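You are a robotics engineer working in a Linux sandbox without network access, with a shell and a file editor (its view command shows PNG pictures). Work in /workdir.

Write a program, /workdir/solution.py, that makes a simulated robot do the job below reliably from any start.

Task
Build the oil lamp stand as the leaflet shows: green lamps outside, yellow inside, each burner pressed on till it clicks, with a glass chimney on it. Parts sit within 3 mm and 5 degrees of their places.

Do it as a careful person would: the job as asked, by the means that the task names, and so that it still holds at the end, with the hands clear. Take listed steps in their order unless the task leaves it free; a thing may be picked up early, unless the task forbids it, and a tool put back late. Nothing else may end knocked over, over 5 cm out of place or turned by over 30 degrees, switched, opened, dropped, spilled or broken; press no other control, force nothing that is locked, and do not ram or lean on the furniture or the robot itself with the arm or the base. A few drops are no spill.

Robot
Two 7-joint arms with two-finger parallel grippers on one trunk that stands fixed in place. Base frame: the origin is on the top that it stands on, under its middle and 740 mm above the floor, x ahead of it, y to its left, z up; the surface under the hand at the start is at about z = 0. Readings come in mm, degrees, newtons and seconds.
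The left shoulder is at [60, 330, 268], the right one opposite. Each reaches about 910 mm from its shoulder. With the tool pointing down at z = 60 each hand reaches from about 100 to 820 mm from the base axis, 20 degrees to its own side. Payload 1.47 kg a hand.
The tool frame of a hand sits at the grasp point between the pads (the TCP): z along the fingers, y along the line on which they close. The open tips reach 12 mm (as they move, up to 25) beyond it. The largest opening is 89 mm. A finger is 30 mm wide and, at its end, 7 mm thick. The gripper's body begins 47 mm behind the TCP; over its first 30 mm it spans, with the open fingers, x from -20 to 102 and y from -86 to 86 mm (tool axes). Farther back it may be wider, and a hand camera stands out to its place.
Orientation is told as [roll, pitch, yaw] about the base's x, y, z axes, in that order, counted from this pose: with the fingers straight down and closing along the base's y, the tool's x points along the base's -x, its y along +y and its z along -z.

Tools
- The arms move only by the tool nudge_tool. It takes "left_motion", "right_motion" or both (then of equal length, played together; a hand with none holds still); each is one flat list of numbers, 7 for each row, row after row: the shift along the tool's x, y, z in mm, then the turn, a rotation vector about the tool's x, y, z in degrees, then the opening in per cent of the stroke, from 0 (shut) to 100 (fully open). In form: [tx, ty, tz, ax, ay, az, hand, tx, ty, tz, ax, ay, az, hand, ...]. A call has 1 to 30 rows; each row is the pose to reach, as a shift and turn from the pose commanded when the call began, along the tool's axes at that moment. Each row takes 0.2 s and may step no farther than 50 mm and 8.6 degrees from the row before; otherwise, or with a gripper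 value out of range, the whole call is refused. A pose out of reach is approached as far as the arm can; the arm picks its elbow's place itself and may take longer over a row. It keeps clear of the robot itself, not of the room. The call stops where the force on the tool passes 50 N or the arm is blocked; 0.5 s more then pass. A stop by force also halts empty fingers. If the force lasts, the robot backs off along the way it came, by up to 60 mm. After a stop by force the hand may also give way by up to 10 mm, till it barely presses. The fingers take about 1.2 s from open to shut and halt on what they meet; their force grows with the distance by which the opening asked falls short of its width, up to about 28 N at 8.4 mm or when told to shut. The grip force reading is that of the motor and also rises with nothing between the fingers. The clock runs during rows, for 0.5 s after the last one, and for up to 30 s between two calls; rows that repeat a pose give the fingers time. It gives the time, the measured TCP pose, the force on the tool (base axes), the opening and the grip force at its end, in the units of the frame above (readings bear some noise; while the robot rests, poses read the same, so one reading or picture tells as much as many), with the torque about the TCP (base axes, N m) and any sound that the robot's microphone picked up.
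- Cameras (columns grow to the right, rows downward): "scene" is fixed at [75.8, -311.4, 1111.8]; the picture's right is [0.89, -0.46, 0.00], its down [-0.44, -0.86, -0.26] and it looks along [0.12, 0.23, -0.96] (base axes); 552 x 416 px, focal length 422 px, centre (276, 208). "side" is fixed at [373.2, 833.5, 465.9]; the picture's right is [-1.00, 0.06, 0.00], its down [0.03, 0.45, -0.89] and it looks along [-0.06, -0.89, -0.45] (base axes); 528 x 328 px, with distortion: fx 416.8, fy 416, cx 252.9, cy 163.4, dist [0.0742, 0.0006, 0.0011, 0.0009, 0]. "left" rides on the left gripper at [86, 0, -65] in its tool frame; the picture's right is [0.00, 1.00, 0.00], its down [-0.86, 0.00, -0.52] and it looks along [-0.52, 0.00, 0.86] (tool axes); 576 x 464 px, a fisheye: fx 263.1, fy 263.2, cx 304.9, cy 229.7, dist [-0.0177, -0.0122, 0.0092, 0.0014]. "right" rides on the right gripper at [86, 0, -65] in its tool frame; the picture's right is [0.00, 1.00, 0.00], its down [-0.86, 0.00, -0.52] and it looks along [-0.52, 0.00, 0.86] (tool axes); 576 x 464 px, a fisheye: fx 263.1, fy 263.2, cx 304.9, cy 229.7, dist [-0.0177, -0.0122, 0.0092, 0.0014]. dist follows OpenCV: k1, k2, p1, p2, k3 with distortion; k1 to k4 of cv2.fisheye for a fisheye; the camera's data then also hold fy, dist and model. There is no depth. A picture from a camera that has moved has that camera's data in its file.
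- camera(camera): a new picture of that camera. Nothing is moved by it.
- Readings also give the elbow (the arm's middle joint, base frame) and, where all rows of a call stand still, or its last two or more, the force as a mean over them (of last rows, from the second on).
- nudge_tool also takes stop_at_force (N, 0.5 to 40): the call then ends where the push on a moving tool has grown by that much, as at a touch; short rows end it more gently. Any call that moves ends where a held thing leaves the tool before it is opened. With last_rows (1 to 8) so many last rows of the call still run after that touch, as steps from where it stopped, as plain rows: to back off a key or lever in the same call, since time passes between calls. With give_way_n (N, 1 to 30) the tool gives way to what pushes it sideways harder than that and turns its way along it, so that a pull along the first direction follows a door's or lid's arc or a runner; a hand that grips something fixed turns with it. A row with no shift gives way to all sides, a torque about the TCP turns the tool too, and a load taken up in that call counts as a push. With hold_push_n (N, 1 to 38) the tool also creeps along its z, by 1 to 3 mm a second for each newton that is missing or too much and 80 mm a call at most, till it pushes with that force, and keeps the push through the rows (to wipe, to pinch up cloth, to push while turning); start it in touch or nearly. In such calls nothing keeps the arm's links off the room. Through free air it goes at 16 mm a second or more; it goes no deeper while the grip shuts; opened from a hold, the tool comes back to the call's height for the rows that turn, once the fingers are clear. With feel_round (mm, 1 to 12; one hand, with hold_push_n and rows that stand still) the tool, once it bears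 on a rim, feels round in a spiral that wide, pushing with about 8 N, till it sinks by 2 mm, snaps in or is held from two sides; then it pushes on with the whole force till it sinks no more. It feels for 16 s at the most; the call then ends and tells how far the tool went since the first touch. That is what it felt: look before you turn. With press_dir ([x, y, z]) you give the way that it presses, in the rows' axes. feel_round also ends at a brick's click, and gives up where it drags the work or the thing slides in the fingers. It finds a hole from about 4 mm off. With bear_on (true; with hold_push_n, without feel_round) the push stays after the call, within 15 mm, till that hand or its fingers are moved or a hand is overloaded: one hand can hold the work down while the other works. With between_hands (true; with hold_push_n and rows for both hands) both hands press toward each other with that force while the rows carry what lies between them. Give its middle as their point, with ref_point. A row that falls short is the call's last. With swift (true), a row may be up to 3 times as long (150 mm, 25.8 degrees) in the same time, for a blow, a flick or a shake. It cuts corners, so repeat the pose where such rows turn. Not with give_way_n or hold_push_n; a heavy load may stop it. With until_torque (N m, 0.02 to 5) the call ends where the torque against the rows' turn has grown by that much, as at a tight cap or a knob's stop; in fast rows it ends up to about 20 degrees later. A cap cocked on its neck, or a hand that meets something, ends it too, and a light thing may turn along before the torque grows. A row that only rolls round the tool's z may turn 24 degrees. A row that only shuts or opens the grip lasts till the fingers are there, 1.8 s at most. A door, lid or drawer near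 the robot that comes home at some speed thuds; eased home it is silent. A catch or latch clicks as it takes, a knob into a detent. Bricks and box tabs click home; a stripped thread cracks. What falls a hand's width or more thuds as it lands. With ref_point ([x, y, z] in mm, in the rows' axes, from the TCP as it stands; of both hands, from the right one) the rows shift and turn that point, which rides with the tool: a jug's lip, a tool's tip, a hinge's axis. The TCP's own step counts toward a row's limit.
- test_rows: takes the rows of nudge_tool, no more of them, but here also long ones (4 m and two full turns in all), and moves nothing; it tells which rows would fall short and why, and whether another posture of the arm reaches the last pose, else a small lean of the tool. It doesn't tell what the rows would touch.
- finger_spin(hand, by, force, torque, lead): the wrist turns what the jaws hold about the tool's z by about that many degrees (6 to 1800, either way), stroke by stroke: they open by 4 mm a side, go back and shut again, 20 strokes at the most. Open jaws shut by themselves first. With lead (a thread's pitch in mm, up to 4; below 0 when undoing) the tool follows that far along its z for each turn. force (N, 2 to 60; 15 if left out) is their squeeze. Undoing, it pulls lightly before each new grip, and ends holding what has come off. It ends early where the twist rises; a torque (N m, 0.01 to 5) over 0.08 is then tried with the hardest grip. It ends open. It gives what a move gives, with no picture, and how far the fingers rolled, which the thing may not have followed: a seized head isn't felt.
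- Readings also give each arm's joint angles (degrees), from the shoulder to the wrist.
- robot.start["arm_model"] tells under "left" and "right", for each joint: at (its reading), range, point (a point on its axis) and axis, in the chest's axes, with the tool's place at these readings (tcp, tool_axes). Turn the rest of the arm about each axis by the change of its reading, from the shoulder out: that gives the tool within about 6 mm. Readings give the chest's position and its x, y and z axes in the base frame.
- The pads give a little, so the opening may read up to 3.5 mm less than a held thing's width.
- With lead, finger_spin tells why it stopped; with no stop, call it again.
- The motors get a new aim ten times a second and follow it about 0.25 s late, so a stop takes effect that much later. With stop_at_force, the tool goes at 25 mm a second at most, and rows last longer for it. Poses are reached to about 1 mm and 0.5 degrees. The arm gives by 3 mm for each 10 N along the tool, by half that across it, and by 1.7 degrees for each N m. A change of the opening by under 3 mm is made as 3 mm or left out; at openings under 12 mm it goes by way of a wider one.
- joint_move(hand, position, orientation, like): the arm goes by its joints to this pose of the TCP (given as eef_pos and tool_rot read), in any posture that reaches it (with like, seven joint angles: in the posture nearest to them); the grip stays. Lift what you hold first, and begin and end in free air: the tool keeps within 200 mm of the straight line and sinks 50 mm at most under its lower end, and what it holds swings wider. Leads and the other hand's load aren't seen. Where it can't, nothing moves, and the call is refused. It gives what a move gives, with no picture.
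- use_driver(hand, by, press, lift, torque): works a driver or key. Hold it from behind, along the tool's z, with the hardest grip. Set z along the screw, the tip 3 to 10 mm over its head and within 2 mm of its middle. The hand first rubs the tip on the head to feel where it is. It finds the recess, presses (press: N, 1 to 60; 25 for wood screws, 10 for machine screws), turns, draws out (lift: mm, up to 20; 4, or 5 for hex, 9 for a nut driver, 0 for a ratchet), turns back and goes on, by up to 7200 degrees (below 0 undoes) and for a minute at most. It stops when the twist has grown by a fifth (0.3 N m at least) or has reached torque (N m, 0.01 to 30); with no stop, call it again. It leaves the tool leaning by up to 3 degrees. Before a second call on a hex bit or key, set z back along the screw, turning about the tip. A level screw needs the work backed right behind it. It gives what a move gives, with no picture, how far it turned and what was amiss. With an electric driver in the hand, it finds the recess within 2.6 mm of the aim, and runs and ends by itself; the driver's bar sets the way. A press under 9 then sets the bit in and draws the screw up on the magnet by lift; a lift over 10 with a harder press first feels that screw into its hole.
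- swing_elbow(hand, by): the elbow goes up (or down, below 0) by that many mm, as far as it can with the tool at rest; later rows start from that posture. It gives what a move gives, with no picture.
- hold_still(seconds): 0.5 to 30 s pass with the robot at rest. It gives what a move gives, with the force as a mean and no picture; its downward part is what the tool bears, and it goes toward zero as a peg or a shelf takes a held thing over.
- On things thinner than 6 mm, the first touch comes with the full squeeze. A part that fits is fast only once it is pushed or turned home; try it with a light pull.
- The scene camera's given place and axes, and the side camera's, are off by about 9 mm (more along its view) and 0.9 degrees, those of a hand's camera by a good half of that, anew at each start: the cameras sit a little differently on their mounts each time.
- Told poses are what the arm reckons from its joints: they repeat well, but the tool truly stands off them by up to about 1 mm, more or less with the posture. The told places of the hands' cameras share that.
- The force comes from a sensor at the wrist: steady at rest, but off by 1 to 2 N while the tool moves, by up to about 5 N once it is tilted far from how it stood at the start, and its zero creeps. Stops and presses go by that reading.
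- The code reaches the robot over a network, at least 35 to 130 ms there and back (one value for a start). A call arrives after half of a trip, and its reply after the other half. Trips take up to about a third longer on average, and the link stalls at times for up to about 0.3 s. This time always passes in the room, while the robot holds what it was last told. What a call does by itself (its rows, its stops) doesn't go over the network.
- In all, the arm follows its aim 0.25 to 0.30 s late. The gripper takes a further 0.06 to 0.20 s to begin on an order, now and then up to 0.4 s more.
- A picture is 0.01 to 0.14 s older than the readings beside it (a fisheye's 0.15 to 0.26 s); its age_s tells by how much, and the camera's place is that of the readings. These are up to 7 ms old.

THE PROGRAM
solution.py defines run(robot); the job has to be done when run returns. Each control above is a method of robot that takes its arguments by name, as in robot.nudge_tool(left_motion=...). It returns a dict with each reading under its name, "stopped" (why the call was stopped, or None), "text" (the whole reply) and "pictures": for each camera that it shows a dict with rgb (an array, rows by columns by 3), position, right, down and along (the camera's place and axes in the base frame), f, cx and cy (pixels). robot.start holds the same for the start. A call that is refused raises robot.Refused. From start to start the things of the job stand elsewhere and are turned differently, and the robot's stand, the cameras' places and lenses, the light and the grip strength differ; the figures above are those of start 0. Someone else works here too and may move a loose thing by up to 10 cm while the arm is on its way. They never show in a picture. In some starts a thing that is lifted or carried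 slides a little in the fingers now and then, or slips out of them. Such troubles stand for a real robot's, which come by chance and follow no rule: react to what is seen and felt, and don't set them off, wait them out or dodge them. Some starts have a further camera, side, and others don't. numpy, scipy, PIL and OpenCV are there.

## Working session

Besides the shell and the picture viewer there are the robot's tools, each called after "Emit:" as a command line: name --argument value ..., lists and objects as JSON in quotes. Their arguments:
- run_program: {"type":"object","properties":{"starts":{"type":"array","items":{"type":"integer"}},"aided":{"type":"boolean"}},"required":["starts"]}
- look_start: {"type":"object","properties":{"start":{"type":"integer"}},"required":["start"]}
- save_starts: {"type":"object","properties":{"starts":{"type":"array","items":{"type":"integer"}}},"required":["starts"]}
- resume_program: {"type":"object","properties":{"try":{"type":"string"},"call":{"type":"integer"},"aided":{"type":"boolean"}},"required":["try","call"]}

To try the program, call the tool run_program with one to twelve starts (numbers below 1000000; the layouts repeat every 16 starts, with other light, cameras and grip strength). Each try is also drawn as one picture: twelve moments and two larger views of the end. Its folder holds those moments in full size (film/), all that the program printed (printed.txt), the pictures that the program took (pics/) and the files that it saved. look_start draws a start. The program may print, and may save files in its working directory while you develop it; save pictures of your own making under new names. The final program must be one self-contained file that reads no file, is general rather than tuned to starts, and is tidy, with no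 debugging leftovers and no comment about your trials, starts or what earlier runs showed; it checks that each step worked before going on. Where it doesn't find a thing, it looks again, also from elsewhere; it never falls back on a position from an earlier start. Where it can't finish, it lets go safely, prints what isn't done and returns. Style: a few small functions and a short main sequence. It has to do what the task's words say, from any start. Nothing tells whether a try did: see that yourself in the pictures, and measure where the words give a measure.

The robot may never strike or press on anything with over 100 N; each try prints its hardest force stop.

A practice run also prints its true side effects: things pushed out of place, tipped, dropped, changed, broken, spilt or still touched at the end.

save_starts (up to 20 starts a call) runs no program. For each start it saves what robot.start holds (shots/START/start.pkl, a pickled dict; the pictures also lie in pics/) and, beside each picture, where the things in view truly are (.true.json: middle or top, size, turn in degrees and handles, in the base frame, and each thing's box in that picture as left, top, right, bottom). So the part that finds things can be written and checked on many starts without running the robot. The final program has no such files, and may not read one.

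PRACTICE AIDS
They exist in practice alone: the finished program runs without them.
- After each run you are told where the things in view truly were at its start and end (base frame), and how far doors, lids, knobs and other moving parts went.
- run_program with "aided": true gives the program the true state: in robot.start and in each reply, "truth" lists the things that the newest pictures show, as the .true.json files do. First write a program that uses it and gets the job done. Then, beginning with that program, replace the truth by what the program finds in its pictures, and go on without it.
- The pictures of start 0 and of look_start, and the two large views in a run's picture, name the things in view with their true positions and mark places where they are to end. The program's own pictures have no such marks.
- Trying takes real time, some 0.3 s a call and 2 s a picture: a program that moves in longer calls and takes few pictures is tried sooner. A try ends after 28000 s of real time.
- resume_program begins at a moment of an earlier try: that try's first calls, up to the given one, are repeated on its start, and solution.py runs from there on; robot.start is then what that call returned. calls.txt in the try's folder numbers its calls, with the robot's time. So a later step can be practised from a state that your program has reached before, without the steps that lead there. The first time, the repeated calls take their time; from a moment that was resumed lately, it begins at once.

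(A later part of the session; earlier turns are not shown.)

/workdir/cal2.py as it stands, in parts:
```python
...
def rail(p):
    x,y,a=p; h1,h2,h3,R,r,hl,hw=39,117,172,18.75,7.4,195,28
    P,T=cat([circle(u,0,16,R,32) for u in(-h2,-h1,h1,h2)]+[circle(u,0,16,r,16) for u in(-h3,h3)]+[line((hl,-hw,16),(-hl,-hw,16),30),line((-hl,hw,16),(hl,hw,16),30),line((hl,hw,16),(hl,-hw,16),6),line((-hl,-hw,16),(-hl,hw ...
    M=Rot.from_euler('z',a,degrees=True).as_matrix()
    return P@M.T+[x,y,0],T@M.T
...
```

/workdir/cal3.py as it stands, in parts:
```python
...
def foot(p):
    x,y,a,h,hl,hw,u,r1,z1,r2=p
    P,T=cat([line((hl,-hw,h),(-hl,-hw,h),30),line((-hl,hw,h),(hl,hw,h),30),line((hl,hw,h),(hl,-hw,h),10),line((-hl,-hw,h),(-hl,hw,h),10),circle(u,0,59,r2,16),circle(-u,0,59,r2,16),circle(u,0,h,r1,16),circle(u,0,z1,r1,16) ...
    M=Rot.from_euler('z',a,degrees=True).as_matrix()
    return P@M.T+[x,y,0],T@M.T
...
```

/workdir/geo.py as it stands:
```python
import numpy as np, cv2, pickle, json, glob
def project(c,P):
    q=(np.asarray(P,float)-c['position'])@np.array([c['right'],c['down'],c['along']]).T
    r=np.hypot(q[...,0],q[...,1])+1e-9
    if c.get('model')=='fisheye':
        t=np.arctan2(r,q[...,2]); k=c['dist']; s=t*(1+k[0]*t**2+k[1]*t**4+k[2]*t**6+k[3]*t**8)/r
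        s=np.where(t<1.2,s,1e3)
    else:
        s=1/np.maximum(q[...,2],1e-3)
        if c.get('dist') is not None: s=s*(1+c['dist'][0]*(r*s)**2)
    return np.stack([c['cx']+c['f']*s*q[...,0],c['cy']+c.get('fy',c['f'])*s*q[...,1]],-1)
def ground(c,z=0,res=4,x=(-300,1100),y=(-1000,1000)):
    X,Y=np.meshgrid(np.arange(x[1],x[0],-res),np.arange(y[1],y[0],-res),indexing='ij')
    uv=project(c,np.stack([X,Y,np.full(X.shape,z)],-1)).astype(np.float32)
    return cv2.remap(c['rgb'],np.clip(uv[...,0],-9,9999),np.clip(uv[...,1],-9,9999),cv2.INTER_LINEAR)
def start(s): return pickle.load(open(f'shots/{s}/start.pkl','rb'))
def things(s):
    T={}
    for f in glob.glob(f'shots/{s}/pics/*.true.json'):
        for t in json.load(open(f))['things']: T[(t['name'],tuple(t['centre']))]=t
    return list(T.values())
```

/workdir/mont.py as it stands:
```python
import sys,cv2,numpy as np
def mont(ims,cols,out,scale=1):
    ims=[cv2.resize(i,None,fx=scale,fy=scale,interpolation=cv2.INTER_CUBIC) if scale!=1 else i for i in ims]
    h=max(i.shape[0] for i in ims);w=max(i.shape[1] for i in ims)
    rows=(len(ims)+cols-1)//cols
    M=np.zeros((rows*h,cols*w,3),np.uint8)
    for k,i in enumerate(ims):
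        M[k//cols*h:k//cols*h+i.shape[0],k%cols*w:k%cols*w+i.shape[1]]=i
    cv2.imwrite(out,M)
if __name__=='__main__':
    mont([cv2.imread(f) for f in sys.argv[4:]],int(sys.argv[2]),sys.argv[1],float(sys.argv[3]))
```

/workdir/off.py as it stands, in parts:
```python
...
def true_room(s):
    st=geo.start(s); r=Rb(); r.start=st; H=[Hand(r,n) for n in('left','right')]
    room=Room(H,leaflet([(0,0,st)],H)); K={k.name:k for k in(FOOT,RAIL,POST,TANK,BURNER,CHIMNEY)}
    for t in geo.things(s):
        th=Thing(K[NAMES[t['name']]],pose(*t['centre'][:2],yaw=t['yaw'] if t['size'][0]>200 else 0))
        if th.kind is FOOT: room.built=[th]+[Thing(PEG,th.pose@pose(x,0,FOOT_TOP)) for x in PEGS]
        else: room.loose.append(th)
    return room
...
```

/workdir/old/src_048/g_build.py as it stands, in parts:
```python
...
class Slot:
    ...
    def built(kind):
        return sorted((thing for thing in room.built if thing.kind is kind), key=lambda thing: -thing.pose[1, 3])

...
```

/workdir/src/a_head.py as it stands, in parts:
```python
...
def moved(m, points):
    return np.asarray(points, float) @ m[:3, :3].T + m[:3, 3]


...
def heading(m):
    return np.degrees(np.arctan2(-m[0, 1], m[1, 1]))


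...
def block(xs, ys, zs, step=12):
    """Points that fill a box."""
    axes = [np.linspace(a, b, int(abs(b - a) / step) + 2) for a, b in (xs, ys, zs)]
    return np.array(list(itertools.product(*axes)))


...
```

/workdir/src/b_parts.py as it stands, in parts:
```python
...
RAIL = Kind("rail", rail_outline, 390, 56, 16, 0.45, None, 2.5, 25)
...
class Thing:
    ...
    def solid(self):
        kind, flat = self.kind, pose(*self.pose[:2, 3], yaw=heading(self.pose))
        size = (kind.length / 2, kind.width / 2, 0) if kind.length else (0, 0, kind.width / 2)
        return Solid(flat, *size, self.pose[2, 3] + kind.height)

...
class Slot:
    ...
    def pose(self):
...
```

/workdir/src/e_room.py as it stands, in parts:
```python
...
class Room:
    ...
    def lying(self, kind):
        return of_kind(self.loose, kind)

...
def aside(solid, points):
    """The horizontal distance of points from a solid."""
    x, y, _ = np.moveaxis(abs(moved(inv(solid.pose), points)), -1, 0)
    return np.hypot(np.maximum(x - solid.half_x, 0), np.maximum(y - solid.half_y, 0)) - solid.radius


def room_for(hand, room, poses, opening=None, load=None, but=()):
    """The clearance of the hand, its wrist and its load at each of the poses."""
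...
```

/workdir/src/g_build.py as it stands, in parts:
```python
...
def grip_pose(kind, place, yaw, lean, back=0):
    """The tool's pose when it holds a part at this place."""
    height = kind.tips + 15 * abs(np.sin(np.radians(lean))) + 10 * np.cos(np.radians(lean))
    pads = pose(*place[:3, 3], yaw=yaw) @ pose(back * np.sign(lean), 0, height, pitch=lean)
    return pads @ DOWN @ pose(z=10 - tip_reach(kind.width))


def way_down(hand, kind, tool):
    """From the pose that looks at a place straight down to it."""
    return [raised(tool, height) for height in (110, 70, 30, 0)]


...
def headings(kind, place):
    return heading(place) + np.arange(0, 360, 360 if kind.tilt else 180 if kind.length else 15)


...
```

```bash
cd /workdir && cat src/d_hand.py src/e_room.py
```

```text
# ---------------------------------------------------------------- the hands

STROKE = 88.8
CAMERA = pose(86.3, 0, -64.7) @ pose(pitch=-31.1) @ pose(yaw=90)


def tip_reach(width):
    """How far the finger tips stand out beyond the TCP; they advance as they shut."""
    return np.sqrt(2989 - (width / 2 - 9.4) ** 2) - 30


def hand_blocks(width):
    """Fingers, knuckles, links and body as point clouds in the tool frame."""
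    tip, half = tip_reach(width), width / 2
    finger = [(15, 7, 0, 15), (15, 13, 15, 38), (19, 20, 38, 52), (12, 33, 52, 62), (12, 45, 62, 78)]
    blocks = [block((-x, x), (s * half, s * (half + y)), (tip - a, tip - b))
              for x, y, a, b in finger for s in (1, -1)]
    return blocks + [block((-22, 22), (y, y + 26), (-47, -100), 25) for y in range(-52, 52, 26)]


def hand_points(width):
    camera = block((70, 110), (-16, 16), (-56, -95), 20)
    wrist = block((-42, 42), (-55, 55), (-90, -260), 60)
    return np.concatenate(hand_blocks(width) + [camera, wrist])


class Hand:
    """One arm. Long moves are planned in polar poses about its shoulder: radius,
    azimuth (outward is positive), height, wrist turn and lean about the closing line."""

    def __init__(self, robot, name):
        self.robot, self.name = robot, name
        self.side = 1 if name == "left" else -1
        self.shoulder = np.array([*robot.start["arm_model"][name]["point"][0][:2], robot.start["chest position"][2]])
        self.mount = np.zeros(6)
        self.opening = STROKE
        self.held, self.grip, self.clicked = None, None, False
        self.read(robot.start)
        self.aim = self.pose

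    def read(self, reply):
        def value(key):
            return np.array(reply[f"{self.name}_{key}"], float)
        self.pose = pose(*value("eef_pos"), *value("tool_rot")) @ DOWN
        self.force, self.width, self.joints = value("force"), float(value("width")), value("joint angles")
        self.clicked |= bool(re.search(r"heard:.*(snap|click)", reply["text"]))
        self.stopped, self.fell_short = bool(reply["stopped"]), "out of reach" in reply["text"]

    def rows(self, poses):
        opening = 100 * min(self.opening / STROKE, 1)
        return {f"{self.name}_motion": [float(v) for p in poses for v in (*difference(self.aim, p), opening)]}

    def play(self, poses, **options):
        """Runs through the poses; tells whether the hand came to their end."""
        for first in range(0, len(poses), 30):
            part = poses[first:first + 30]
            self.read(self.robot.nudge_tool(**self.rows(part), **options))
            if self.stopped or self.fell_short:
                self.aim = self.pose
                return False
            self.aim = part[-1]
        return True

    def line(self, goal, step=30):
        change = difference(self.aim, goal)
        count = int(max(np.linalg.norm(change[:3]) / step, np.linalg.norm(change[3:]) / 7)) + 1
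        return [displaced(self.aim, change * (k + 1) / count) for k in range(count)]

    def follow(self, poses):
        """A move through free air."""
        if not self.play(poses + poses[-1:]):
            raise (Trouble if self.stopped else NoWay)(f"the {self.name} hand was held up on its way")
        self.aim = displaced(self.aim, 0.5 * difference(self.aim, self.pose))

    def glide(self, goal, step=30):
        self.follow(self.line(goal, step))

    def swing(self, polar):
        """Goes by the joints to a polar pose, with the elbow up."""
        radius, azimuth, _, turn, lean = polar
        goal = self.place_of(polar)
        like = [-azimuth, (radius - 480) / 5, 0, 205 - radius / 4.8, 0, 80, turn - 180]
        try:
            self.read(self.robot.joint_move(
                hand=self.name, position=goal[:3, 3].tolist(), orientation=[0, float(lean), float(heading(goal))],
                like=[float(angle) for angle in like]))
        except self.robot.Refused:
            return self.follow(self.arc(self.polar(), polar))
        self.aim = self.pose
        if self.stopped:
            raise Trouble(f"the {self.name} hand was held up on its way")

    def jaws(self, opening):
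        self.opening = opening
        self.play([self.aim])

    def reaches(self, poses):
        return "fall short" not in self.robot.test_rows(**self.rows(poses))["text"]

    def wrist(self, tool):
        """Where the forearm meets the wrist, with the tool at this pose."""
        axis = tool[:3, 2]
        top = tool[:3, 3] - 247 * axis
        inward = (self.shoulder - top) * (1, 1, 0)
        return top + 76 * unit(inward - (inward @ axis) * axis)

    def spans(self, tool):
        """Whether the pose is within reach, not cramped, and clear of the other arm when that is parked."""
        wrist, other = self.wrist(tool) - self.shoulder, pose(*self.shoulder * (1, -1, 1))
        return (np.hypot(*wrist[:2]) > 98 and np.linalg.norm(wrist) < 640 and wrist[2] > -150
                and apart(tool, other) > 215 and apart(tool, other @ pose(115, -200 * self.side)) > 300)

    def place_of(self, polar):
        radius, azimuth, z, turn, lean = polar
        a = np.radians(azimuth)
        x, y = self.shoulder[:2] + radius * np.array([np.cos(a), self.side * np.sin(a)])
        return pose(x, y, z, 0, lean, self.side * (azimuth + turn)) @ DOWN

    def polar_of(self, tool, near=170):
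        x, y = tool[:2, 3] - self.shoulder[:2]
        azimuth = np.degrees(np.arctan2(self.side * y, x))
        turn = near + wrap(self.side * heading(tool) - azimuth - near)
        lean = np.degrees(np.arcsin(tool[2, 0]))
        return np.array([np.hypot(x, y), azimuth, tool[2, 3], turn, lean])

    def polar(self):
        return self.polar_of(self.aim, near=self.joints[6] + 180)

    def arc(self, a, b):
        """The poses on the way between two polar poses."""
        d = b - a
        length = np.linalg.norm([d[0], d[2], np.radians(d[1]) * max(a[0], b[0])])
        count = int(max(length / 35, np.hypot(d[1] + d[3], d[4]) / 7.5)) + 1
        return [self.place_of(a + d * (k + 1) / count) for k in range(count)]

    def look(self):
        self.read(self.robot.hold_still(seconds=0.5))
        return View(self.robot.camera(camera=self.name)["pictures"][self.name], self)


# ---------------------------------------------------------------- the room

def of_kind(things, kind):
    """The things of a kind, standing or fallen, from left to right."""
    return sorted((thing for thing in things if thing.kind.name == kind.name), key=lambda thing: -thing.pose[1, 3])


class Room:
    """What is known of the table: the leaflet, the loose parts and the stand as built so far."""

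    def __init__(self, hands, leaflet):
        self.hands, self.leaflet = hands, leaflet
        self.fixed = [Solid(pose(*hand.shoulder[:2]), 0, 0, *size) for hand in hands for size in ((68, 330), (78, 60))]
        self.fixed += [Solid(pose(), 0, 0, 45, 110), Solid(pose(-10), 75, 25, 0, 120), Solid(pose(-70), 40, 0, 25, 700)]
        self.loose, self.built, self.clutter = [], [], []
        self.stock = {"post": 2, "rail": 1, "tank": 4, "burner": 4, "lamp": 0, "chimney": 4}
        self.unclicked = None

    def lying(self, kind):
        return of_kind(self.loose, kind)

    def placed(self, kind):
        return of_kind(self.built, kind)

    def missing(self, kind):
        return self.stock[kind.name] > len(self.lying(kind) + self.placed(kind))

    def empty_slots(self, kind):
        """The places on the stand that can take a part of this kind now, from left to right."""
        if kind is POST:
            slots = [Slot(kind, (peg,), pose()) for peg in self.placed(PEG)]
        elif kind is RAIL:
            slots = [Slot(kind, posts, pose(z=62)) for posts in itertools.combinations(self.placed(POST), 2)]
        elif kind is CHIMNEY:
            slots = [Slot(kind, (lamp,), pose(z=62.2)) for lamp in self.placed(LAMP)]
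        else:
            slots = [Slot(kind, (rail,), pose(x, 0, 2), "green" if abs(x) > 80 else "yellow")
                     for rail in self.placed(RAIL) for x in sorted(HOLES, key=lambda x: -x * rail.pose[1, 0])]
        return [slot for slot in slots
                if all(thing.supports != slot.supports or apart(thing.pose, slot.pose()) > 20 for thing in self.built)]

    def free_slots(self, kind):
        """Roomy places on the bare table, first those that both hands reach."""
        grid = table_grid(0, 10)
        gap = self.clearance(grid)
        rating = np.minimum(gap, 100) - 0.1 * np.linalg.norm(grid - (250, 0, 0), axis=2)
        peaks = (rating == ndimage.maximum_filter(rating, 9)) & (gap > 50) & (grid[..., 0] > 160)
        return [Slot(kind, (), pose(*spot)) for spot in grid[peaks][np.argsort(-rating[peaks])][:5]]

    def solids(self, but=()):
        return self.fixed + self.clutter + [thing.solid() for thing in self.loose + self.built if thing not in but]

    def clearance(self, points, but=()):
        """The distance of each point from the nearest thing on the table, or from the wall."""
        u, v, z = np.moveaxis(moved(inv(self.leaflet), points), -1, 0)
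        gap = np.minimum(200 - u, np.maximum.reduce([0.5 * z - 0.866 * u, abs(v) - 215, z - 265]))
        for solid in self.solids(but):
            gap = np.minimum(gap, np.maximum(aside(solid, points), z - solid.top))
        return gap


def aside(solid, points):
    """The horizontal distance of points from a solid."""
    x, y, _ = np.moveaxis(abs(moved(inv(solid.pose), points)), -1, 0)
    return np.hypot(np.maximum(x - solid.half_x, 0), np.maximum(y - solid.half_y, 0)) - solid.radius


def room_for(hand, room, poses, opening=None, load=None, but=()):
    """The clearance of the hand, its wrist and its load at each of the poses."""
    points = hand_points(hand.width if opening is None else opening)
    if load is not None:
        points = np.concatenate([points, load])
    wrists = np.array([hand.wrist(p) for p in poses])
    return np.minimum(room.clearance(np.array([moved(p, points) for p in poses]), but).min(1),
                      room.clearance(wrists - (0, 0, 60), but))


def route(hand, room, goal):
    """The polar stops of a clear way to the goal: up, round and down again."""
    start = hand.polar()
    load = moved(hand.grip, np.concatenate(hand.held.blocks())) if hand.held else None
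    ways = []
    for wrist, rise, widest in itertools.product((None, (90, 0)), (0, 70, 140, -70), (700, 560, 400, 260, 200)):
        height = min(max(start[2], goal[2]) + rise, 400)
        up, over = (np.array([min(max(q[0], 230), widest), q[1], height, *(wrist or q[3:])]) for q in (start, goal))
        stops = [start, up, over, goal]
        if hand.spans(hand.place_of(up)) and hand.spans(hand.place_of(over)):
            gaps = room_for(hand, room, [p for a, b in zip(stops, stops[1:]) for p in hand.arc(a, b)], load=load)
            if gaps.min() >= min(25, gaps[0] - 1, gaps[-1] - 1):
                return stops
            ways.append((gaps.min(), stops))
    gap, stops = max(ways, key=lambda way: way[0], default=(0, None))
    if gap < 8:
        raise NoWay(f"no clear way for the {hand.name} hand")
    return stops


def travel(hand, room, goal):
    start, up, over, goal = route(hand, room, np.array(goal, float))
    if np.linalg.norm(up - start) > 3:
        hand.follow(hand.arc(start, up))
    legs = int(abs(over[1] - up[1]) / 55) + 1
    for k in range(legs):
        hand.swing(up + (over - up) * (k + 1) / legs)
    if np.linalg.norm(goal - over) > 3:
        hand.follow(hand.arc(over, goal))


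def park(hand, room):
    """Draws the hand back beside its shoulder, out of the other hand's way."""
    spots = [np.array([230, azimuth, 340, 90, 0]) for azimuth in (60, 90, 30)]
    spot = max(spots, key=lambda q: min(room_for(hand, room, [hand.place_of(q)])[0], 50))
    if np.linalg.norm(hand.polar() - spot) > 15:
        travel(hand, room, spot)
```

```bash
cd /workdir && cat src/f_survey.py; cat t42.py; cat off.py; ls runs | tail -12
```

```text
# ---------------------------------------------------------------- finding things

def plan_views(views, measure, grid):
    """What each view shows of a measure at the grid's points; NaN where it doesn't see them."""
    spots = (view.spot(grid) for view in views)
    return np.array([np.where(seen, sample(measure(view), uv), np.nan) for view, (uv, seen) in zip(views, spots)])


def vote(views, test, grid):
    """The share of the views in which each grid point passes a test on its colour."""
    votes = plan_views(views, lambda view: test(*tint(view)).astype(np.float32), grid)
    return (np.nansum(votes, 0) / (np.isfinite(votes).sum(0) + 0.3)).astype(np.float32)


def tint(view):
    """How much redder than green, and how much greener than blue, each pixel is than the table."""
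    uv, seen = view.spot(table_grid(0, 20)[15:36, 15:78])
    logs = np.log(view.smooth + 5)
    table = sample(logs, uv)[seen]
    red, green, blue = np.moveaxis(logs - (np.median(table, 0) if len(table) > 50 else 0), -1, 0)
    return red - green, green - blue


def green(redder, _):
    return redder < -0.3


def vivid(redder, greener):
    return green(redder, greener) | (greener > 0.25)


def match(image, grid, pattern, angles):
    """Where and how turned pattern(x, y), a map of +1, 0 and -1, fits a plan view best."""
    step = grid[1, 0, 0] - grid[0, 0, 0]
    span = np.arange(-(420 // step), 420 // step + 1) * step
    x, y = np.meshgrid(span, span, indexing="ij")
    found = []
    for angle in angles:
        c, s = np.cos(np.radians(angle)), np.sin(np.radians(angle))
        kernel = pattern(c * x + s * y, c * y - s * x).astype(np.float32)
        kernel = kernel / np.where(kernel > 0, (kernel > 0).sum(), (kernel < 0).sum()).astype(np.float32)
        score = cv2.filter2D(image, -1, kernel, borderType=cv2.BORDER_CONSTANT)
        at = np.unravel_index(score.argmax(), score.shape)
        found.append((score[at], pose(*grid[at][:2], yaw=angle)))
    return max(found, key=lambda f: f[0])[1]


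def find_leaflet(views):
    """The middle of the leaflet's lower edge, with x toward the wall behind it."""
    def brightness(view):
        grey = cv2.morphologyEx(view.rgb.mean(2), cv2.MORPH_CLOSE, np.ones((13, 13)))
        uv, seen = view.spot(grid[40:90, 60:165])
        return grey / np.percentile(sample(grey, uv)[seen], 40)

    def pattern(x, y):
        sheet = (0 < x) & (x < 50) & (abs(y) < 215)
        return 1 * sheet - ((-50 < x) & (x < 0) & (abs(y) < 400)) - ((0 < x) & (x < 90) & (abs(abs(y) - 325) < 90))

    grid = table_grid(0, 8)
    white = np.nan_to_num(np.clip(np.fmin.reduce(plan_views(views, brightness, grid)) * 5 - 6.5, -0.5, 0.5))
    return match(cv2.morphologyEx(white, cv2.MORPH_CLOSE, np.ones((7, 7))), grid, pattern, range(-80, 81, 2))


def refine_leaflet(views, room):
    sheet = Thing(LEAFLET, room.leaflet)
    for slide in (16, 4):
        fit([sheet], views, (30, 30, 0, 0, 0, 5), slide)
    print('  leaflet', difference(room.leaflet, sheet.pose).round(), round(likeness(sheet, views), 2), end='')  #dbg
    if likeness(sheet, views) > LEAFLET.faintest:
        room.leaflet = sheet.pose


def find_board(kind, views, test):
    def pattern(x, y):
        beyond = np.maximum(abs(x) - kind.length / 2, abs(y) - kind.width / 2)
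        return 1 * (beyond < 0) - ((0 < beyond) & (beyond < 30))

    grid = table_grid(kind.height * 0.7, 4)
    return Thing(kind, match(vote(views, test, grid), grid, pattern, range(0, 180, 2)))


def plan_edges(views, grid):
    """The edges at the grid's height on which the views agree; near views count most."""
    field, weight = 0, 0.3
    for view in views:
        near = np.float32(400 ** 2 / np.sum((grid - view.told[:3, 3]) ** 2, -1))
        uv, seen = view.spot(grid)
        seen = cv2.erode(np.float32(seen), None) * near ** 2
        field, weight = field + edge_field(sample(view.smooth, uv), 15 * view.noise) * seen[..., None], weight + seen
    return field / weight[..., None]


def outline_guesses(kind, views, room):
    """Parts at the places on the free table where the views show this kind's rim or, if it lies, its outline."""
    radius, height = kind.rim
    edges = kind.outline(np.array([0.1, 0, 900])) if kind.tilt else ring(0, height, radius, 200)
    grid, yaws = table_grid(height, 2), range(0, 360, 10 if kind.tilt else 360)
    field, scores = plan_edges(views, grid), []
    for turn in (pose(yaw=yaw) for yaw in yaws):
        kernel = np.zeros((65, 65, 2), np.float32)
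        cells = np.round(moved(turn, edges[:, :3])[:, :2].T / 2).astype(int) + 32
        np.add.at(kernel, tuple(cells), doubled(moved(turn, edges[:, 3:])[:, :2]) / len(edges))
        kernel = cv2.GaussianBlur(kernel, None, 0.6)
        scores.append(sum(cv2.filter2D(field[..., k], -1, kernel[..., k]) * (1, -1)[k] for k in (0, 1)))
    scores = np.array(scores) * (room.clearance(grid * (1, 1, 0)) > 10)
    peaks = np.argwhere((scores == ndimage.maximum_filter(scores, (7, 11, 11), mode="wrap")) & (scores > 0.05))
    peaks = sorted(peaks, key=lambda peak: -scores[tuple(peak)])[:8 if kind.tilt else 24]
    return [Thing(kind, pose(*grid[i, j, :2], yaw=yaws[k])) for k, i, j in peaks]


def colour_guesses(kind, views, room):
    """Fallen parts at the coloured spots on the free table, turned in the ways that look best."""
    grid, things = table_grid(22, 2), []
    spots = (vote(views, vivid, grid) > 0.7) & (room.clearance(grid * (1, 1, 0)) > 3)
    depth = cv2.GaussianBlur(2 * ndimage.distance_transform_edt(spots), None, 2)
    for x, y, _ in grid[(depth == ndimage.maximum_filter(depth, 15)) & (depth > 7)]:
        near = sorted(views, key=lambda view: apart(view.told, pose(x, y)))[:6]
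        options = [Thing(kind, pose(x, y, yaw=yaw)) for yaw in range(0, 360, 20)]
        things += sorted(options, key=lambda thing: -likeness(thing, near, 7))[:2]
    return things


def guesses(kind, views, room):
    stout = kind.tilt and kind.upright not in (POST, CHIMNEY)
    things = (colour_guesses if stout else outline_guesses)(kind, views, room)
    for thing in things * bool(kind.tilt):
        fit([thing], views, ON_TABLE, 7 if stout else 3)
    return things


def find_small_parts(views, room, kinds):
    """Adds the parts of these kinds that are missing, the most convincing first; in doubt a part stands."""
    things = [thing for kind in kinds if room.missing(kind) for thing in guesses(kind, views, room)]
    for thing in things:
        thing.score = likeness(thing, views, 1) - 0.05 * bool(thing.kind.tilt)
    for thing in sorted(things, key=lambda thing: -thing.score):
        kind, body = thing.kind, moved(thing.pose, block((-12, 12), (-12, 12), (10, 36), 9))[None]
        if (thing.score > kind.faintest and room.missing(kind) and room.clearance(thing.pose[:3, 3] + (0, 0, 5)) > 12
                and (vote(views, vivid, body).mean() < 0.4) == (kind.name == "chimney")):
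            fit([thing], views, ON_TABLE, 1)
            if kind.name in ("tank", "lamp"):
                thing.colour = "green" if vote(views, green, body).mean() > 0.15 else "yellow"
            room.loose.append(thing)
            print(kind.name[:2] + (thing.colour or ' ')[0] + str(kind.tilt or ''), *thing.pose[:2, 3].round().astype(int), '%.2f' % thing.score, end=', ')  #dbg


def find_clutter(views, room):
    """Brightly coloured things that are none of the parts."""
    grid = table_grid(30, 4)
    spots = (vote(views, vivid, grid) > 0.5) & (room.clearance(grid * (1, 1, 0)) > 15)
    labels, count = ndimage.label(ndimage.binary_opening(spots, iterations=2))
    for label in range(1, count + 1):
        centre, radius = cv2.minEnclosingCircle(np.float32(grid[labels == label][:, :2]))
        if 15 < radius < 90:
            room.clutter.append(Solid(pose(*centre), 0, 0, radius + 10, 120))
            print('cl', np.round(centre), round(radius), end='')  #dbg


def tour(hand, room, skew):
    """Pictures of this hand's side of the table, from a wide and a narrow ring; skew shifts the points of view."""
    spots = [(340, 60, 290, 90, 0)] + [(520, azimuth, 290, 90, 0) for azimuth in (45, 15, -15, -45)]
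    spots += [(330, -60, 290, 90, 0), (230, -80, 290, 250, 0)] + [(340, azimuth, 290, 250, 0) for azimuth in (-65, -35, 0, 35, 70)]
    views = []
    for spot in np.add(spots, (0, 12 * skew, -25 * abs(skew), 25 * skew, 0)):
        while spot[0] > 240 and room_for(hand, room, [hand.place_of(spot)])[0] < 30:
            spot[0] -= 40
        if room_for(hand, room, [hand.place_of(spot)])[0] >= 30:
            with suppress(NoWay):
                travel(hand, room, spot)
                views.append(hand.look())
    park(hand, room)
    return views


def follow_foot(views, room, foot):
    """Moves what is built to where the foot has gone, if the views agree clearly better with that."""
    def agreement(shift):
        return sum(likeness(Thing(thing.kind, shift @ thing.pose), views) for thing in room.built)

    shift = max((foot.pose @ pose(x) @ inv(room.built[0].pose) for x in range(-10, 11, 2)), key=agreement)
    print('  agree %.2f %.2f' % (agreement(shift), agreement(np.eye(4))), difference(room.built[0].pose, shift @ room.built[0].pose).round(1))  #dbg
    if agreement(shift) > 1.2 * agreement(np.eye(4)):
        for thing in room.built:
            thing.pose = shift @ thing.pose


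def find_stand(views, room):
    foot = find_board(FOOT, views, lambda redder, greener: (redder > 0.3) & (greener > 0.1))
    fit([foot], views, ON_TABLE, 8)
    print('  foot', foot.pose[:2, 3].round(1), round(heading(foot.pose), 1), round(likeness(foot, views), 2), TRUE(foot))  #dbg
    before = heading(room.built[0].pose) if room.built else 90
    foot.pose = pose(*foot.pose[:2, 3], yaw=before + wrap(heading(foot.pose) - before, 180))
    if room.built:
        follow_foot(views, room, foot)
    elif likeness(foot, views) > FOOT.faintest:
        room.built = [foot] + [Thing(PEG, foot.pose @ pose(x, 0, FOOT_TOP)) for x in PEGS]
    else:
        raise Trouble("the foot is not to be seen")


def check_stand(views, room):
    """Strikes off the parts that are no longer seen on the stand, from the top down, and adds those that are."""
    for thing in room.built[:2:-1]:
        if not any(thing in other.supports for other in room.built):
            print('+%s %.2f' % (thing.kind.name[:2], likeness(thing, views, 2)), end=' ')  #dbg
            if likeness(thing, views, 2) < 0.9 * thing.kind.faintest:
                room.built.remove(thing)
    for kind in (POST, RAIL, LAMP, TANK, CHIMNEY):
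        for slot in room.empty_slots(kind):
            thing = Thing(kind, slot.pose(), slot.colour, slot.supports)
            print('-%s %.2f' % (thing.kind.name[:2], likeness(thing, views, 2)), end=' ')  #dbg
            if room.missing(kind) and likeness(thing, views, 2) > 1.3 * kind.faintest:
                room.built.append(thing)
    print()  #dbg


def calibrate(hand, room, views):
    """Refines the camera's mount with low views round a part, as near as those in which it will work."""
    things = [thing for thing in room.loose if thing.kind is not CHIMNEY]
    best = pose(*hand.shoulder) @ pose(350, -100 * hand.side)
    views = [view for view in views if view.hand is hand]
    for thing in sorted(things, key=lambda thing: apart(thing.pose, best)):
        radius, azimuth = hand.polar_of(thing.pose)[:2]
        spots = [(radius, azimuth, 135, turn, 0) for turn in (30, 120, 210, 300)]
        poses = [hand.place_of(spot) for spot in spots]
        if radius > 230 and hand.spans(poses[0]) and room_for(hand, room, poses).min() > 25:
            for spot in spots:
                with suppress(NoWay):
                    travel(hand, room, spot)
                    views.append(hand.look())
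            break
    fit(things, views, ON_TABLE, 2, [hand])
    print('  mount', hand.mount.round(2), CALL())  #dbg
    park(hand, room)


def find_rail(views, room):
    """The first time, the rail also serves to calibrate the hands' cameras."""
    rail = find_board(RAIL, views, lambda redder, greener: (greener > 0.3) & (0 < redder) & (redder < 0.35))
    for slide in (12, 4):
        fit([rail], views, ON_TABLE, slide, () if room.built else room.hands)
    print('  rail', rail.pose[:2, 3].round(1), round(heading(rail.pose), 1), round(likeness(rail, views), 2), TRUE(rail), [h.mount.round(2) for h in room.hands])  #dbg
    if likeness(rail, views) > RAIL.faintest:
        room.loose.append(rail)


def survey(room, skew):
    """Looks over the whole table and finds anew whatever no longer looks as it did."""
    for hand in room.hands:
        park(hand, room)
    views = [view for hand in room.hands for view in tour(hand, room, skew)]
    first = not room.built
    room.loose = [thing for thing in room.loose if likeness(thing, views, 1) > 0.9 * thing.score]
    print('  kept', len(room.loose), end='')  #dbg
    room.clutter = []
    if room.missing(RAIL):
        find_rail(views, room)
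    refine_leaflet(views, room)
    find_stand(views, room)
    check_stand(views, room)
    find_small_parts(views, room, UPRIGHT if first else UPRIGHT + FALLEN)
    find_clutter(views, room)
    print(CALL())  #dbg
    if first and not any(map(room.missing, UPRIGHT)):
        room.fixed += room.clutter
    for hand in room.hands * first:
        calibrate(hand, room, views)
"""offline planning of whole jobs on shuffled layouts"""
from off import *
import io,contextlib,random,copy
LOG=[]
def take(hand,room,thing,grip):
    (room.built if thing.supports else room.loose).remove(thing); hand.held=thing; LOG.append(thing.kind.name[0]+hand.name[0]+(str(grip.lean) if grip.lean else '')+('b' if grip.back else ''))
def put(hand,room,slot,grip):
    if slot.kind is BURNER:
        tank=slot.supports[0]; room.loose[room.loose.index(tank)]=Thing(LAMP,tank.pose,tank.colour)
        for name, change in (("tank", -1), ("burner", -1), ("lamp", 1)): room.stock[name] += change
    else: room.built.append(Thing(slot.kind,slot.pose(),slot.colour,slot.supports))
    hand.held=None
def set_down(hand,room,slot,grip):
    if hand.held.kind is not TANK or not hand.held.supports: LOG[-1]+='!'
    room.loose.append(Thing(slot.kind,slot.pose(),hand.held.colour)); hand.held=None
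import off
off.take,off.put,off.set_down=take,put,set_down
BASE={}
def layout(n):
    if n%16 not in BASE: BASE[n%16]=true_room(n%16)
    b=BASE[n%16]; room=Room(b.hands,b.leaflet); room.built=[Thing(t.kind,t.pose) for t in b.built]
    room.loose=[Thing(t.kind,t.pose) for t in b.loose]
    small=[t for t in room.loose if t.kind is not RAIL]; P=[t.pose for t in small]
    if n>=16: random.Random(n).shuffle(P)
    for t,p in zip(small,P): t.pose=p
    for t,c in zip([t for t in small if t.kind is TANK],('green','yellow','yellow','green')): t.colour=c
    return room
if __name__=='__main__':
  for n in eval(sys.argv[1]):
    room=layout(n); LOG.clear(); t0=time.time(); res='ok'
    try:
        with contextlib.redirect_stdout(io.StringIO()): build(room)
    except Trouble as e: res='FAIL %s; left: %s'%(e,[(t.kind.name[:2],*t.pose[:2,3].astype(int).tolist()) for t in room.loose])
    print(n,res,round(time.time()-t0),' '.join(l for l in LOG if '!' in l or 'b' in l[2:]),flush=True)
import pickle,glob,sys,time,json
import geo
from mont import mont
exec(''.join(open(f).read() for f in sorted(glob.glob('src/*.py'))))
np.set_printoptions(suppress=True,linewidth=170)
class Rb: pass
def load(run):
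    L=pickle.load(open(glob.glob(f'runs/{run}*/log.pkl')[0],'rb')); r=Rb(); r.start=L[0][2]
    H={n:Hand(r,n) for n in('left','right')}; V=[]
    for i,l in enumerate(L):
        if 'left_eef_pos' in l[2]:
            for h in H.values(): h.read(l[2])
        if l[0]=='camera' and l[1]['camera'] in H:
            n=l[1]['camera']; v=View(l[2]['pictures'][n],H[n]); v.i=i; V.append(v)
    return L,list(H.values()),V
def draw(thing,view,scale=3,pad=12):
    s=Sighting(thing,view); uv=s.uv
    lo=np.clip(uv.min(0)-pad,0,[575,463]).astype(int); hi=np.clip(uv.max(0)+pad,0,[575,463]).astype(int)
    im=cv2.resize(view.picture['rgb'][lo[1]:hi[1],lo[0]:hi[0],::-1],None,fx=scale,fy=scale,interpolation=cv2.INTER_CUBIC)
    for p in (uv-lo+.5)*scale-.5: cv2.circle(im,tuple(np.round(p*16).astype(int)),12,(0,0,255),-1,cv2.LINE_AA,4)
    return im
NAMES={'stand foot':'foot','bamboo rail':'rail','bamboo post':'post','lamp tank':'tank','wick burner':'burner','lamp chimney':'chimney'}
def TRUE(t): return ''
def CALL(): return ''
def leaflet(L,H):
    r=Rb(); r.start=L[0][2]; hs=[Hand(r,n) for n in('left','right')]; P=r.start['pictures']
    return find_leaflet([View(P['scene'])]+[View(P[h.name],h) for h in hs])
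def true_room(s):
    st=geo.start(s); r=Rb(); r.start=st; H=[Hand(r,n) for n in('left','right')]
    room=Room(H,leaflet([(0,0,st)],H)); K={k.name:k for k in(FOOT,RAIL,POST,TANK,BURNER,CHIMNEY)}
    for t in geo.things(s):
        th=Thing(K[NAMES[t['name']]],pose(*t['centre'][:2],yaw=t['yaw'] if t['size'][0]>200 else 0))
        if th.kind is FOOT: room.built=[th]+[Thing(PEG,th.pose@pose(x,0,FOOT_TOP)) for x in PEGS]
        else: room.loose.append(th)
    return room
def survey_views(run,hi=76):
    L=pickle.load(open(glob.glob(f'runs/{run}*/log.pkl')[0],'rb')); r=Rb(); r.start=L[0][2]
    H={n:Hand(r,n) for n in('left','right')}; V=[]
    P=open(glob.glob(f'runs/{run}*/printed.txt')[0]).read()
    for h,m in zip(H.values(),re.findall(r'mount \[([^\]]*)\]',P)): h.mount=np.array(m.split(),float)
    for i,l in enumerate(L[:hi]):
        if 'left_eef_pos' in l[2]:
            for h in H.values(): h.read(l[2])
        if l[0]=='camera' and l[1]['camera'] in H:
            n=l[1]['camera']; v=View(l[2]['pictures'][n],H[n]); v.i=i; V.append(v)
    return L,list(H.values()),V
067_start102
067_start103
067_start104
067_start106
067_start110
067_start116
068_start119
068_start121
068_start123
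068_start125
068_start126
068_start127
```

```bash
cd /workdir && sed -n 1,200p runs/068_start121/printed.txt | cut -c1-240 | head -90; ls runs/068_start121 runs/068_start121/film; cat t44.py
```

```text
  kept 0  rail [292.  -68.6] 91.8 0.88  [array([ 0.61, -3.07, -2.61, -0.11,  0.27, -0.01]), array([1.7 , 7.46, 3.05, 0.38, 0.12, 0.44])]
  leaflet [-17.  -1.   0.  -0.   0.   0.] 0.71  foot [398.1 -63.5] 88.0 0.63 
-po 0.10 -po 0.09 
tay 396 361 0.75, tag 206 26 0.72, tay 185 -343 0.72, tag 438 -359 0.71, bu  224 -566 0.64, bu  341 449 0.64, bu  83 -172 0.62, po  509 -456 0.60, bu  354 221 0.60, po  532 -36 0.52, ch  495 279 0.45, ch  238 204 0.43, ch  286 -331 0.41, ch
  mount [-1.19 -4.37 -1.7  -0.17  0.28 -0.17] [98 t=145]
  mount [1.86 6.77 3.21 0.31 0.07 0.46] [115 t=173]
post  [532. -37.] -> [404. 108.  28.] [118 t=183] plans l0
    see post [-1.   1.8  0. ] 0.62  [125 t=193]
    grip 34.0 [ 0.2 -0.1 -0.6] [129 t=201]
    slid 1.5 0.61  [135 t=206]
    see peg [ 2.3  0.9 -0. ] 0.9  [135 t=206]
    touch [ 0.4 -0.6 -0.8  0.   0.  -0. ] [ 0.  -0.3 -0.9] [138 t=215]
    centre [0. 0.]
    see post [-0.4  0.1  0. ] 0.66  [142 t=220]
post  [ 509. -456.] -> [ 392. -235.   28.] [142 t=220] plans r0
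    see post [ 0.5 -0.5  0. ] 0.64  [151 t=231]
    grip 34.4 [-0.1  0.4  0.1] [155 t=238]
   [156] nudge_tool ['stopped in row 5 (right hand): the held thing left the tool; the commanded pose is now the measured one']
Looking again: the right hand was held up on its way.
  kept 11  rail [292.1 -67.9] 91.9 0.91  [array([-1.19, -4.37, -1.7 , -0.17,  0.28, -0.17]), array([1.86, 6.77, 3.21, 0.31, 0.07, 0.46])]
  leaflet [-2. -1.  0.  0. -0.  0.] 0.84  foot [398.1 -63.1] 88.1 0.5 
  agree 1.61 1.60 [0.5 0.1 0.  0.  0.  0. ]
+po 0.58 -po 0.09 
bu  340 450 0.64, po  522 -453 0.60, cl [ 532. -506.] 22[240 t=336]
post  [ 522. -453.] -> [ 392. -235.   28.] [240 t=336] plans r-15
    see post [-0.  -0.1  0. ] 0.67  [246 t=373]
    grip 34.0 [-1.2  0.5  0.1] [250 t=380]
    slid 0.0 0.68  [256 t=386]
    see peg [-0.1 -0.5 -0. ] 0.91  [256 t=386]
    touch [-0.1  0.3 -0.5  0.  -0.   0.1] [-0.9  0.8  0.8] [259 t=395]
    centre [0. 0.]
    see post [0.1 0.  0. ] 0.71  [263 t=399]
rail  [292. -68.] -> [398. -63.  90.] [263 t=399] plans r0
    see rail [-0.9 -0.8 -0.2] 0.98  [269 t=404]
    grip 56.0 [-0.4  0.4  0.2] [273 t=411]
   [274] nudge_tool ['stopped in row 5 (right hand): the held thing left the tool; the commanded pose is now the measured one']
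Looking again: the right hand was held up on its way.
  kept 12  rail [296.5 -66.4] 92.9 0.92  [array([-1.19, -4.37, -1.7 , -0.17,  0.28, -0.17]), array([1.86, 6.77, 3.21, 0.31, 0.07, 0.46])]
  leaflet [ 1. -0.  0. -0. -0. -0.] 0.83  foot [398.2 -63.2] 87.9 0.38 
  agree 1.32 1.34 [ 0.3 -0.1  0.   0.   0.  -0.1]
+po 0.51 +po 0.56 -ra 0.11 
[359 t=511]
Looking again: no rail stands ready for its place.
  kept 11  rail [296.6 -66.5] 92.9 0.92  [array([-1.19, -4.37, -1.7 , -0.17,  0.28, -0.17]), array([1.86, 6.77, 3.21, 0.31, 0.07, 0.46])]
  leaflet [-0. -1.  0. -0. -0.  0.] 0.88  foot [398.5 -61.6] 88.0 0.36 
  agree 1.39 1.40 [-0.  -0.4  0.   0.   0.  -0. ]
+po 0.55 +po 0.63 -ra 0.11 
ch  287 -331 0.38, [438 t=608]
Looking again: no rail stands ready for its place.
  kept 12  rail [296.5 -66. ] 92.9 0.92  [array([-1.19, -4.37, -1.7 , -0.17,  0.28, -0.17]), array([1.86, 6.77, 3.21, 0.31, 0.07, 0.46])]
  leaflet [-0.  1.  0.  0. -0.  0.] 0.83  foot [397.9 -62. ] 88.1 0.32 
  agree 1.35 1.37 [-0.4  0.2  0.   0.   0.   0. ]
+po 0.58 +po 0.58 -ra 0.12 
[520 t=718]
Looking again: no rail stands ready for its place.
  kept 12  rail [296.4 -66.2] 92.9 0.91  [array([-1.19, -4.37, -1.7 , -0.17,  0.28, -0.17]), array([1.86, 6.77, 3.21, 0.31, 0.07, 0.46])]
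  leaflet [ 0. -0.  0.  0. -0.  0.] 0.82  foot [398.  -62.3] 88.0 0.33 
  agree 1.35 1.38 [-0.8  0.2  0.   0.   0.  -0. ]
+po 0.57 +po 0.57 -ra 0.12 
[602 t=815]
Looking again: no rail stands ready for its place.
  kept 12  rail [296.6 -66.3] 92.9 0.92  [array([-1.19, -4.37, -1.7 , -0.17,  0.28, -0.17]), array([1.86, 6.77, 3.21, 0.31, 0.07, 0.46])]
  leaflet [ 0. -1.  0.  0. -0. -0.] 0.88  foot [398.3 -60.3] 89.2 0.34 
  agree 0.90 1.36 [ 1.3 -0.1  0.   0.   0.   1.1]
+po 0.51 +po 0.56 -ra 0.12 
[684 t=915]
Looking again: no rail stands ready for its place.
  kept 12  rail [296.7 -66.3] 92.9 0.92  [array([-1.19, -4.37, -1.7 , -0.17,  0.28, -0.17]), array([1.86, 6.77, 3.21, 0.31, 0.07, 0.46])]
  leaflet [-0.  0.  0.  0. -0.  0.] 0.87  foot [398.7 -57.7] 88.1 0.35 
  agree 1.33 1.34 [-0.1 -0.4  0.   0.   0.   0.1]
+po 0.55 +po 0.60 -ra 0.12 
[763 t=1009]
Looking again: no rail stands ready for its place.
  kept 12  rail [296.4 -66.4] 92.9 0.91  [array([-1.19, -4.37, -1.7 , -0.17,  0.28, -0.17]), array([1.86, 6.77, 3.21, 0.31, 0.07, 0.46])]
  leaflet [-0.  1.  0.  0. -0.  0.] 0.83  foot [398.  -62.1] 88.0 0.32 
  agree 1.34 1.35 [-0.6  0.2  0.   0.   0.   0. ]
+po 0.56 +po 0.56 -ra 0.11 
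[845 t=1110]
Looking again: no rail stands ready for its place.
  kept 12  rail [296.5 -66.3] 92.9 0.91  [array([-1.19, -4.37, -1.7 , -0.17,  0.28, -0.17]), array([1.86, 6.77, 3.21, 0.31, 0.07, 0.46])]
  leaflet [ 0. -0.  0.  0. -0. -0.] 0.82  foot [397.9 -61.9] 88.1 0.32 
  agree 1.35 1.36 [-0.3  0.3  0.   0.   0.   0. ]
+po 0.57 +po 0.55 -ra 0.11 
[928 t=1209]
Looking again: no rail stands ready for its place.
  kept 12  rail [296.5 -66.3] 92.9 0.92  [array([-1.19, -4.37, -1.7 , -0.17,  0.28, -0.17]), array([1.86, 6.77, 3.21, 0.31, 0.07, 0.46])]
  leaflet [ 0. -0.  0. -0. -0. -0.] 0.87  foot [398.  -63.1] 87.9 0.34 
  agree 1.30 1.30 [ 0.4  0.1  0.   0.   0.  -0.1]
+po 0.52 +po 0.55 -ra 0.10 
[1010 t=1314]
runs/068_start121:
calls.txt
film
film.png
log.pkl
pics
printed.txt
solution.py

runs/068_start121/film:
00_0s.png
01_38s.png
02_83s.png
03_152s.png
04_215s.png
05_336s.png
06_482s.png
07_739s.png
08_867s.png
09_1017s.png
10_1252s.png
11_1419s.png
from off import *
def late_views(run,lo,hi):
    L=pickle.load(open(glob.glob(f'runs/{run}*/log.pkl')[0],'rb')); r=Rb(); r.start=L[0][2]
    H={n:Hand(r,n) for n in('left','right')}; V=[]
    P=open(glob.glob(f'runs/{run}*/printed.txt')[0]).read()
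    for h,m in zip(H.values(),re.findall(r'mount \[([^\]]*)\]',P)): h.mount=np.array(m.split(),float)
    for i,l in enumerate(L[:hi]):
        if 'left_eef_pos' in l[2]:
            for h in H.values(): h.read(l[2])
        if i>=lo and l[0]=='camera' and l[1]['camera'] in H:
            n=l[1]['camera']; v=View(l[2]['pictures'][n],H[n]); v.i=i; V.append(v)
    return L[0],list(H.values()),V
if __name__=='__main__':
    L0,H,V=late_views('059_start88',730,814)
    K=FALLEN[5]; t=Thing(K,pose(2,238,yaw=30)); ims=[]
    print(likeness(t,V,3)); fit([t],V,ON_TABLE,4); print(t.pose[:2,3],heading(t.pose),likeness(t,V,1))
    for v in V:
        s=Sighting(t,v,1); print(v.i,v.hand.name[0],round(s.share,2),round(float(s.score),2),round(np.linalg.norm((v.told-t.pose)[:3,3])),end=' | ')
        if s.share>.3:
            im=v.picture['rgb'][...,::-1].copy()
            for p in s.uv: cv2.circle(im,tuple(p.round().astype(int)),0,(0,0,255),-1)
            ims.append(cv2.resize(im,None,fx=.6,fy=.6,interpolation=cv2.INTER_AREA))
    ims+=[ims[0]*0]*(-len(ims)%4)
    cv2.imwrite('v/a.png',np.vstack([np.hstack(ims[i:i+4]) for i in range(0,len(ims),4)]))
```

```bash
cd /workdir && cat > t64.py <<'E'
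from off import *
for s in range(16):
    room=true_room(s); rail=room.lying(RAIL)[0]; foot=room.built[0]
    pts=moved(rail.pose,block((-15,15),(-28,28),(0,0),4))
    allp=moved(rail.pose,block((-195,195),(-28,28),(0,0),4))
    gf=aside(foot.solid(),pts).min(); gfa=aside(foot.solid(),allp).min()
    gs=min(aside(t.solid(),pts).min() for t in room.loose if t is not rail)
    gsa=min(aside(t.solid(),allp).min() for t in room.loose if t is not rail)
    best=max((room_for(h,room,way_down(h,RAIL,grip_pose(RAIL,rail.pose,y,0)),76,but=[rail]).min()) for h in room.hands for y in headings(RAIL,rail.pose))
    print(s,'rail',rail.pose[:2,3].round(),round(heading(rail.pose)),'foot',foot.pose[:2,3].round(),round(heading(foot.pose)),'gap foot %.0f (%.0f) small %.0f (%.0f) best %.1f'%(gf,gfa,gs,gsa,best))
E
python3 t64.py; grep -h "Looking again" runs/05[89]*/printed.txt runs/06[2389]*/printed.txt | sort | uniq -c | sort -rn
```

```text
0 rail [277.  26.] -91 foot [448. -87.] -68 gap foot 35 (19) small 126 (27) best 13.4
1 rail [189.  12.] -99 foot [386. -16.] -84 gap foot 112 (70) small 220 (40) best 40.1
2 rail [294. 127.] -91 foot [431.  32.] -84 gap foot 47 (36) small 127 (36) best 17.3
3 rail [ 192. -264.] -89 foot [ 417. -248.] -91 gap foot 146 (140) small 136 (27) best 2.8
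4 rail [319. 239.] -131 foot [426.  74.] 69 gap foot 78 (44) small 92 (31) best 38.2
5 rail [178. -15.] -101 foot [397. -57.] -92 gap foot 140 (114) small 217 (39) best 29.2
6 rail [205.   2.] -91 foot [327. -17.] 90 gap foot 44 (41) small 60 (31) best 17.3
7 rail [ 202. -104.] 76 foot [ 368. -123.] -92 gap foot 86 (49) small 203 (61) best 41.3
8 rail [201.  13.] 90 foot [354.   9.] -86 gap foot 73 (61) small 215 (38) best 31.3
9 rail [293. -68.] -88 foot [399. -63.] -92 gap foot 27 (14) small 75 (31) best 3.8
10 rail [266.  78.] -89 foot [416. 165.] -99 gap foot 54 (39) small 25 (20) best -1.5
11 rail [271. 170.] -90 foot [394. 216.] 90 gap foot 45 (45) small 75 (33) best 17.3
12 rail [261. -57.] -95 foot [494. -75.] -98 gap foot 154 (145) small 55 (17) best 11.3
13 rail [278.  56.] 93 foot [503.  41.] 88 gap foot 146 (130) small 81 (23) best 40.8
14 rail [284.   2.] -87 foot [406. -84.] -88 gap foot 41 (38) small 56 (56) best 17.3
15 rail [265. 223.] -86 foot [388. 259.] -89 gap foot 45 (37) small 92 (59) best 17.3
     17 Looking again: no tank is at hand for a burner.
     13 Looking again: no tank stands ready for its place.
     10 Looking again: no rail stands ready for its place.
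     10 Looking again: no lamp stands ready for its place.
      4 Looking again: the right hand was held up on its way.
      4 Looking again: the left hand was held up on its way.
      2 Looking again: the tank is not in the left hand.
      2 Looking again: the left hand doesn't get down to a part.
      2 Looking again: the lamp doesn't go onto its seat.
      2 Looking again: the burner is not in the left hand.
      1 Looking again: the right hand doesn't get down to a part.
      1 Looking again: the chimney is not where it was.
      1 Looking again: the burner is not in the right hand.
```

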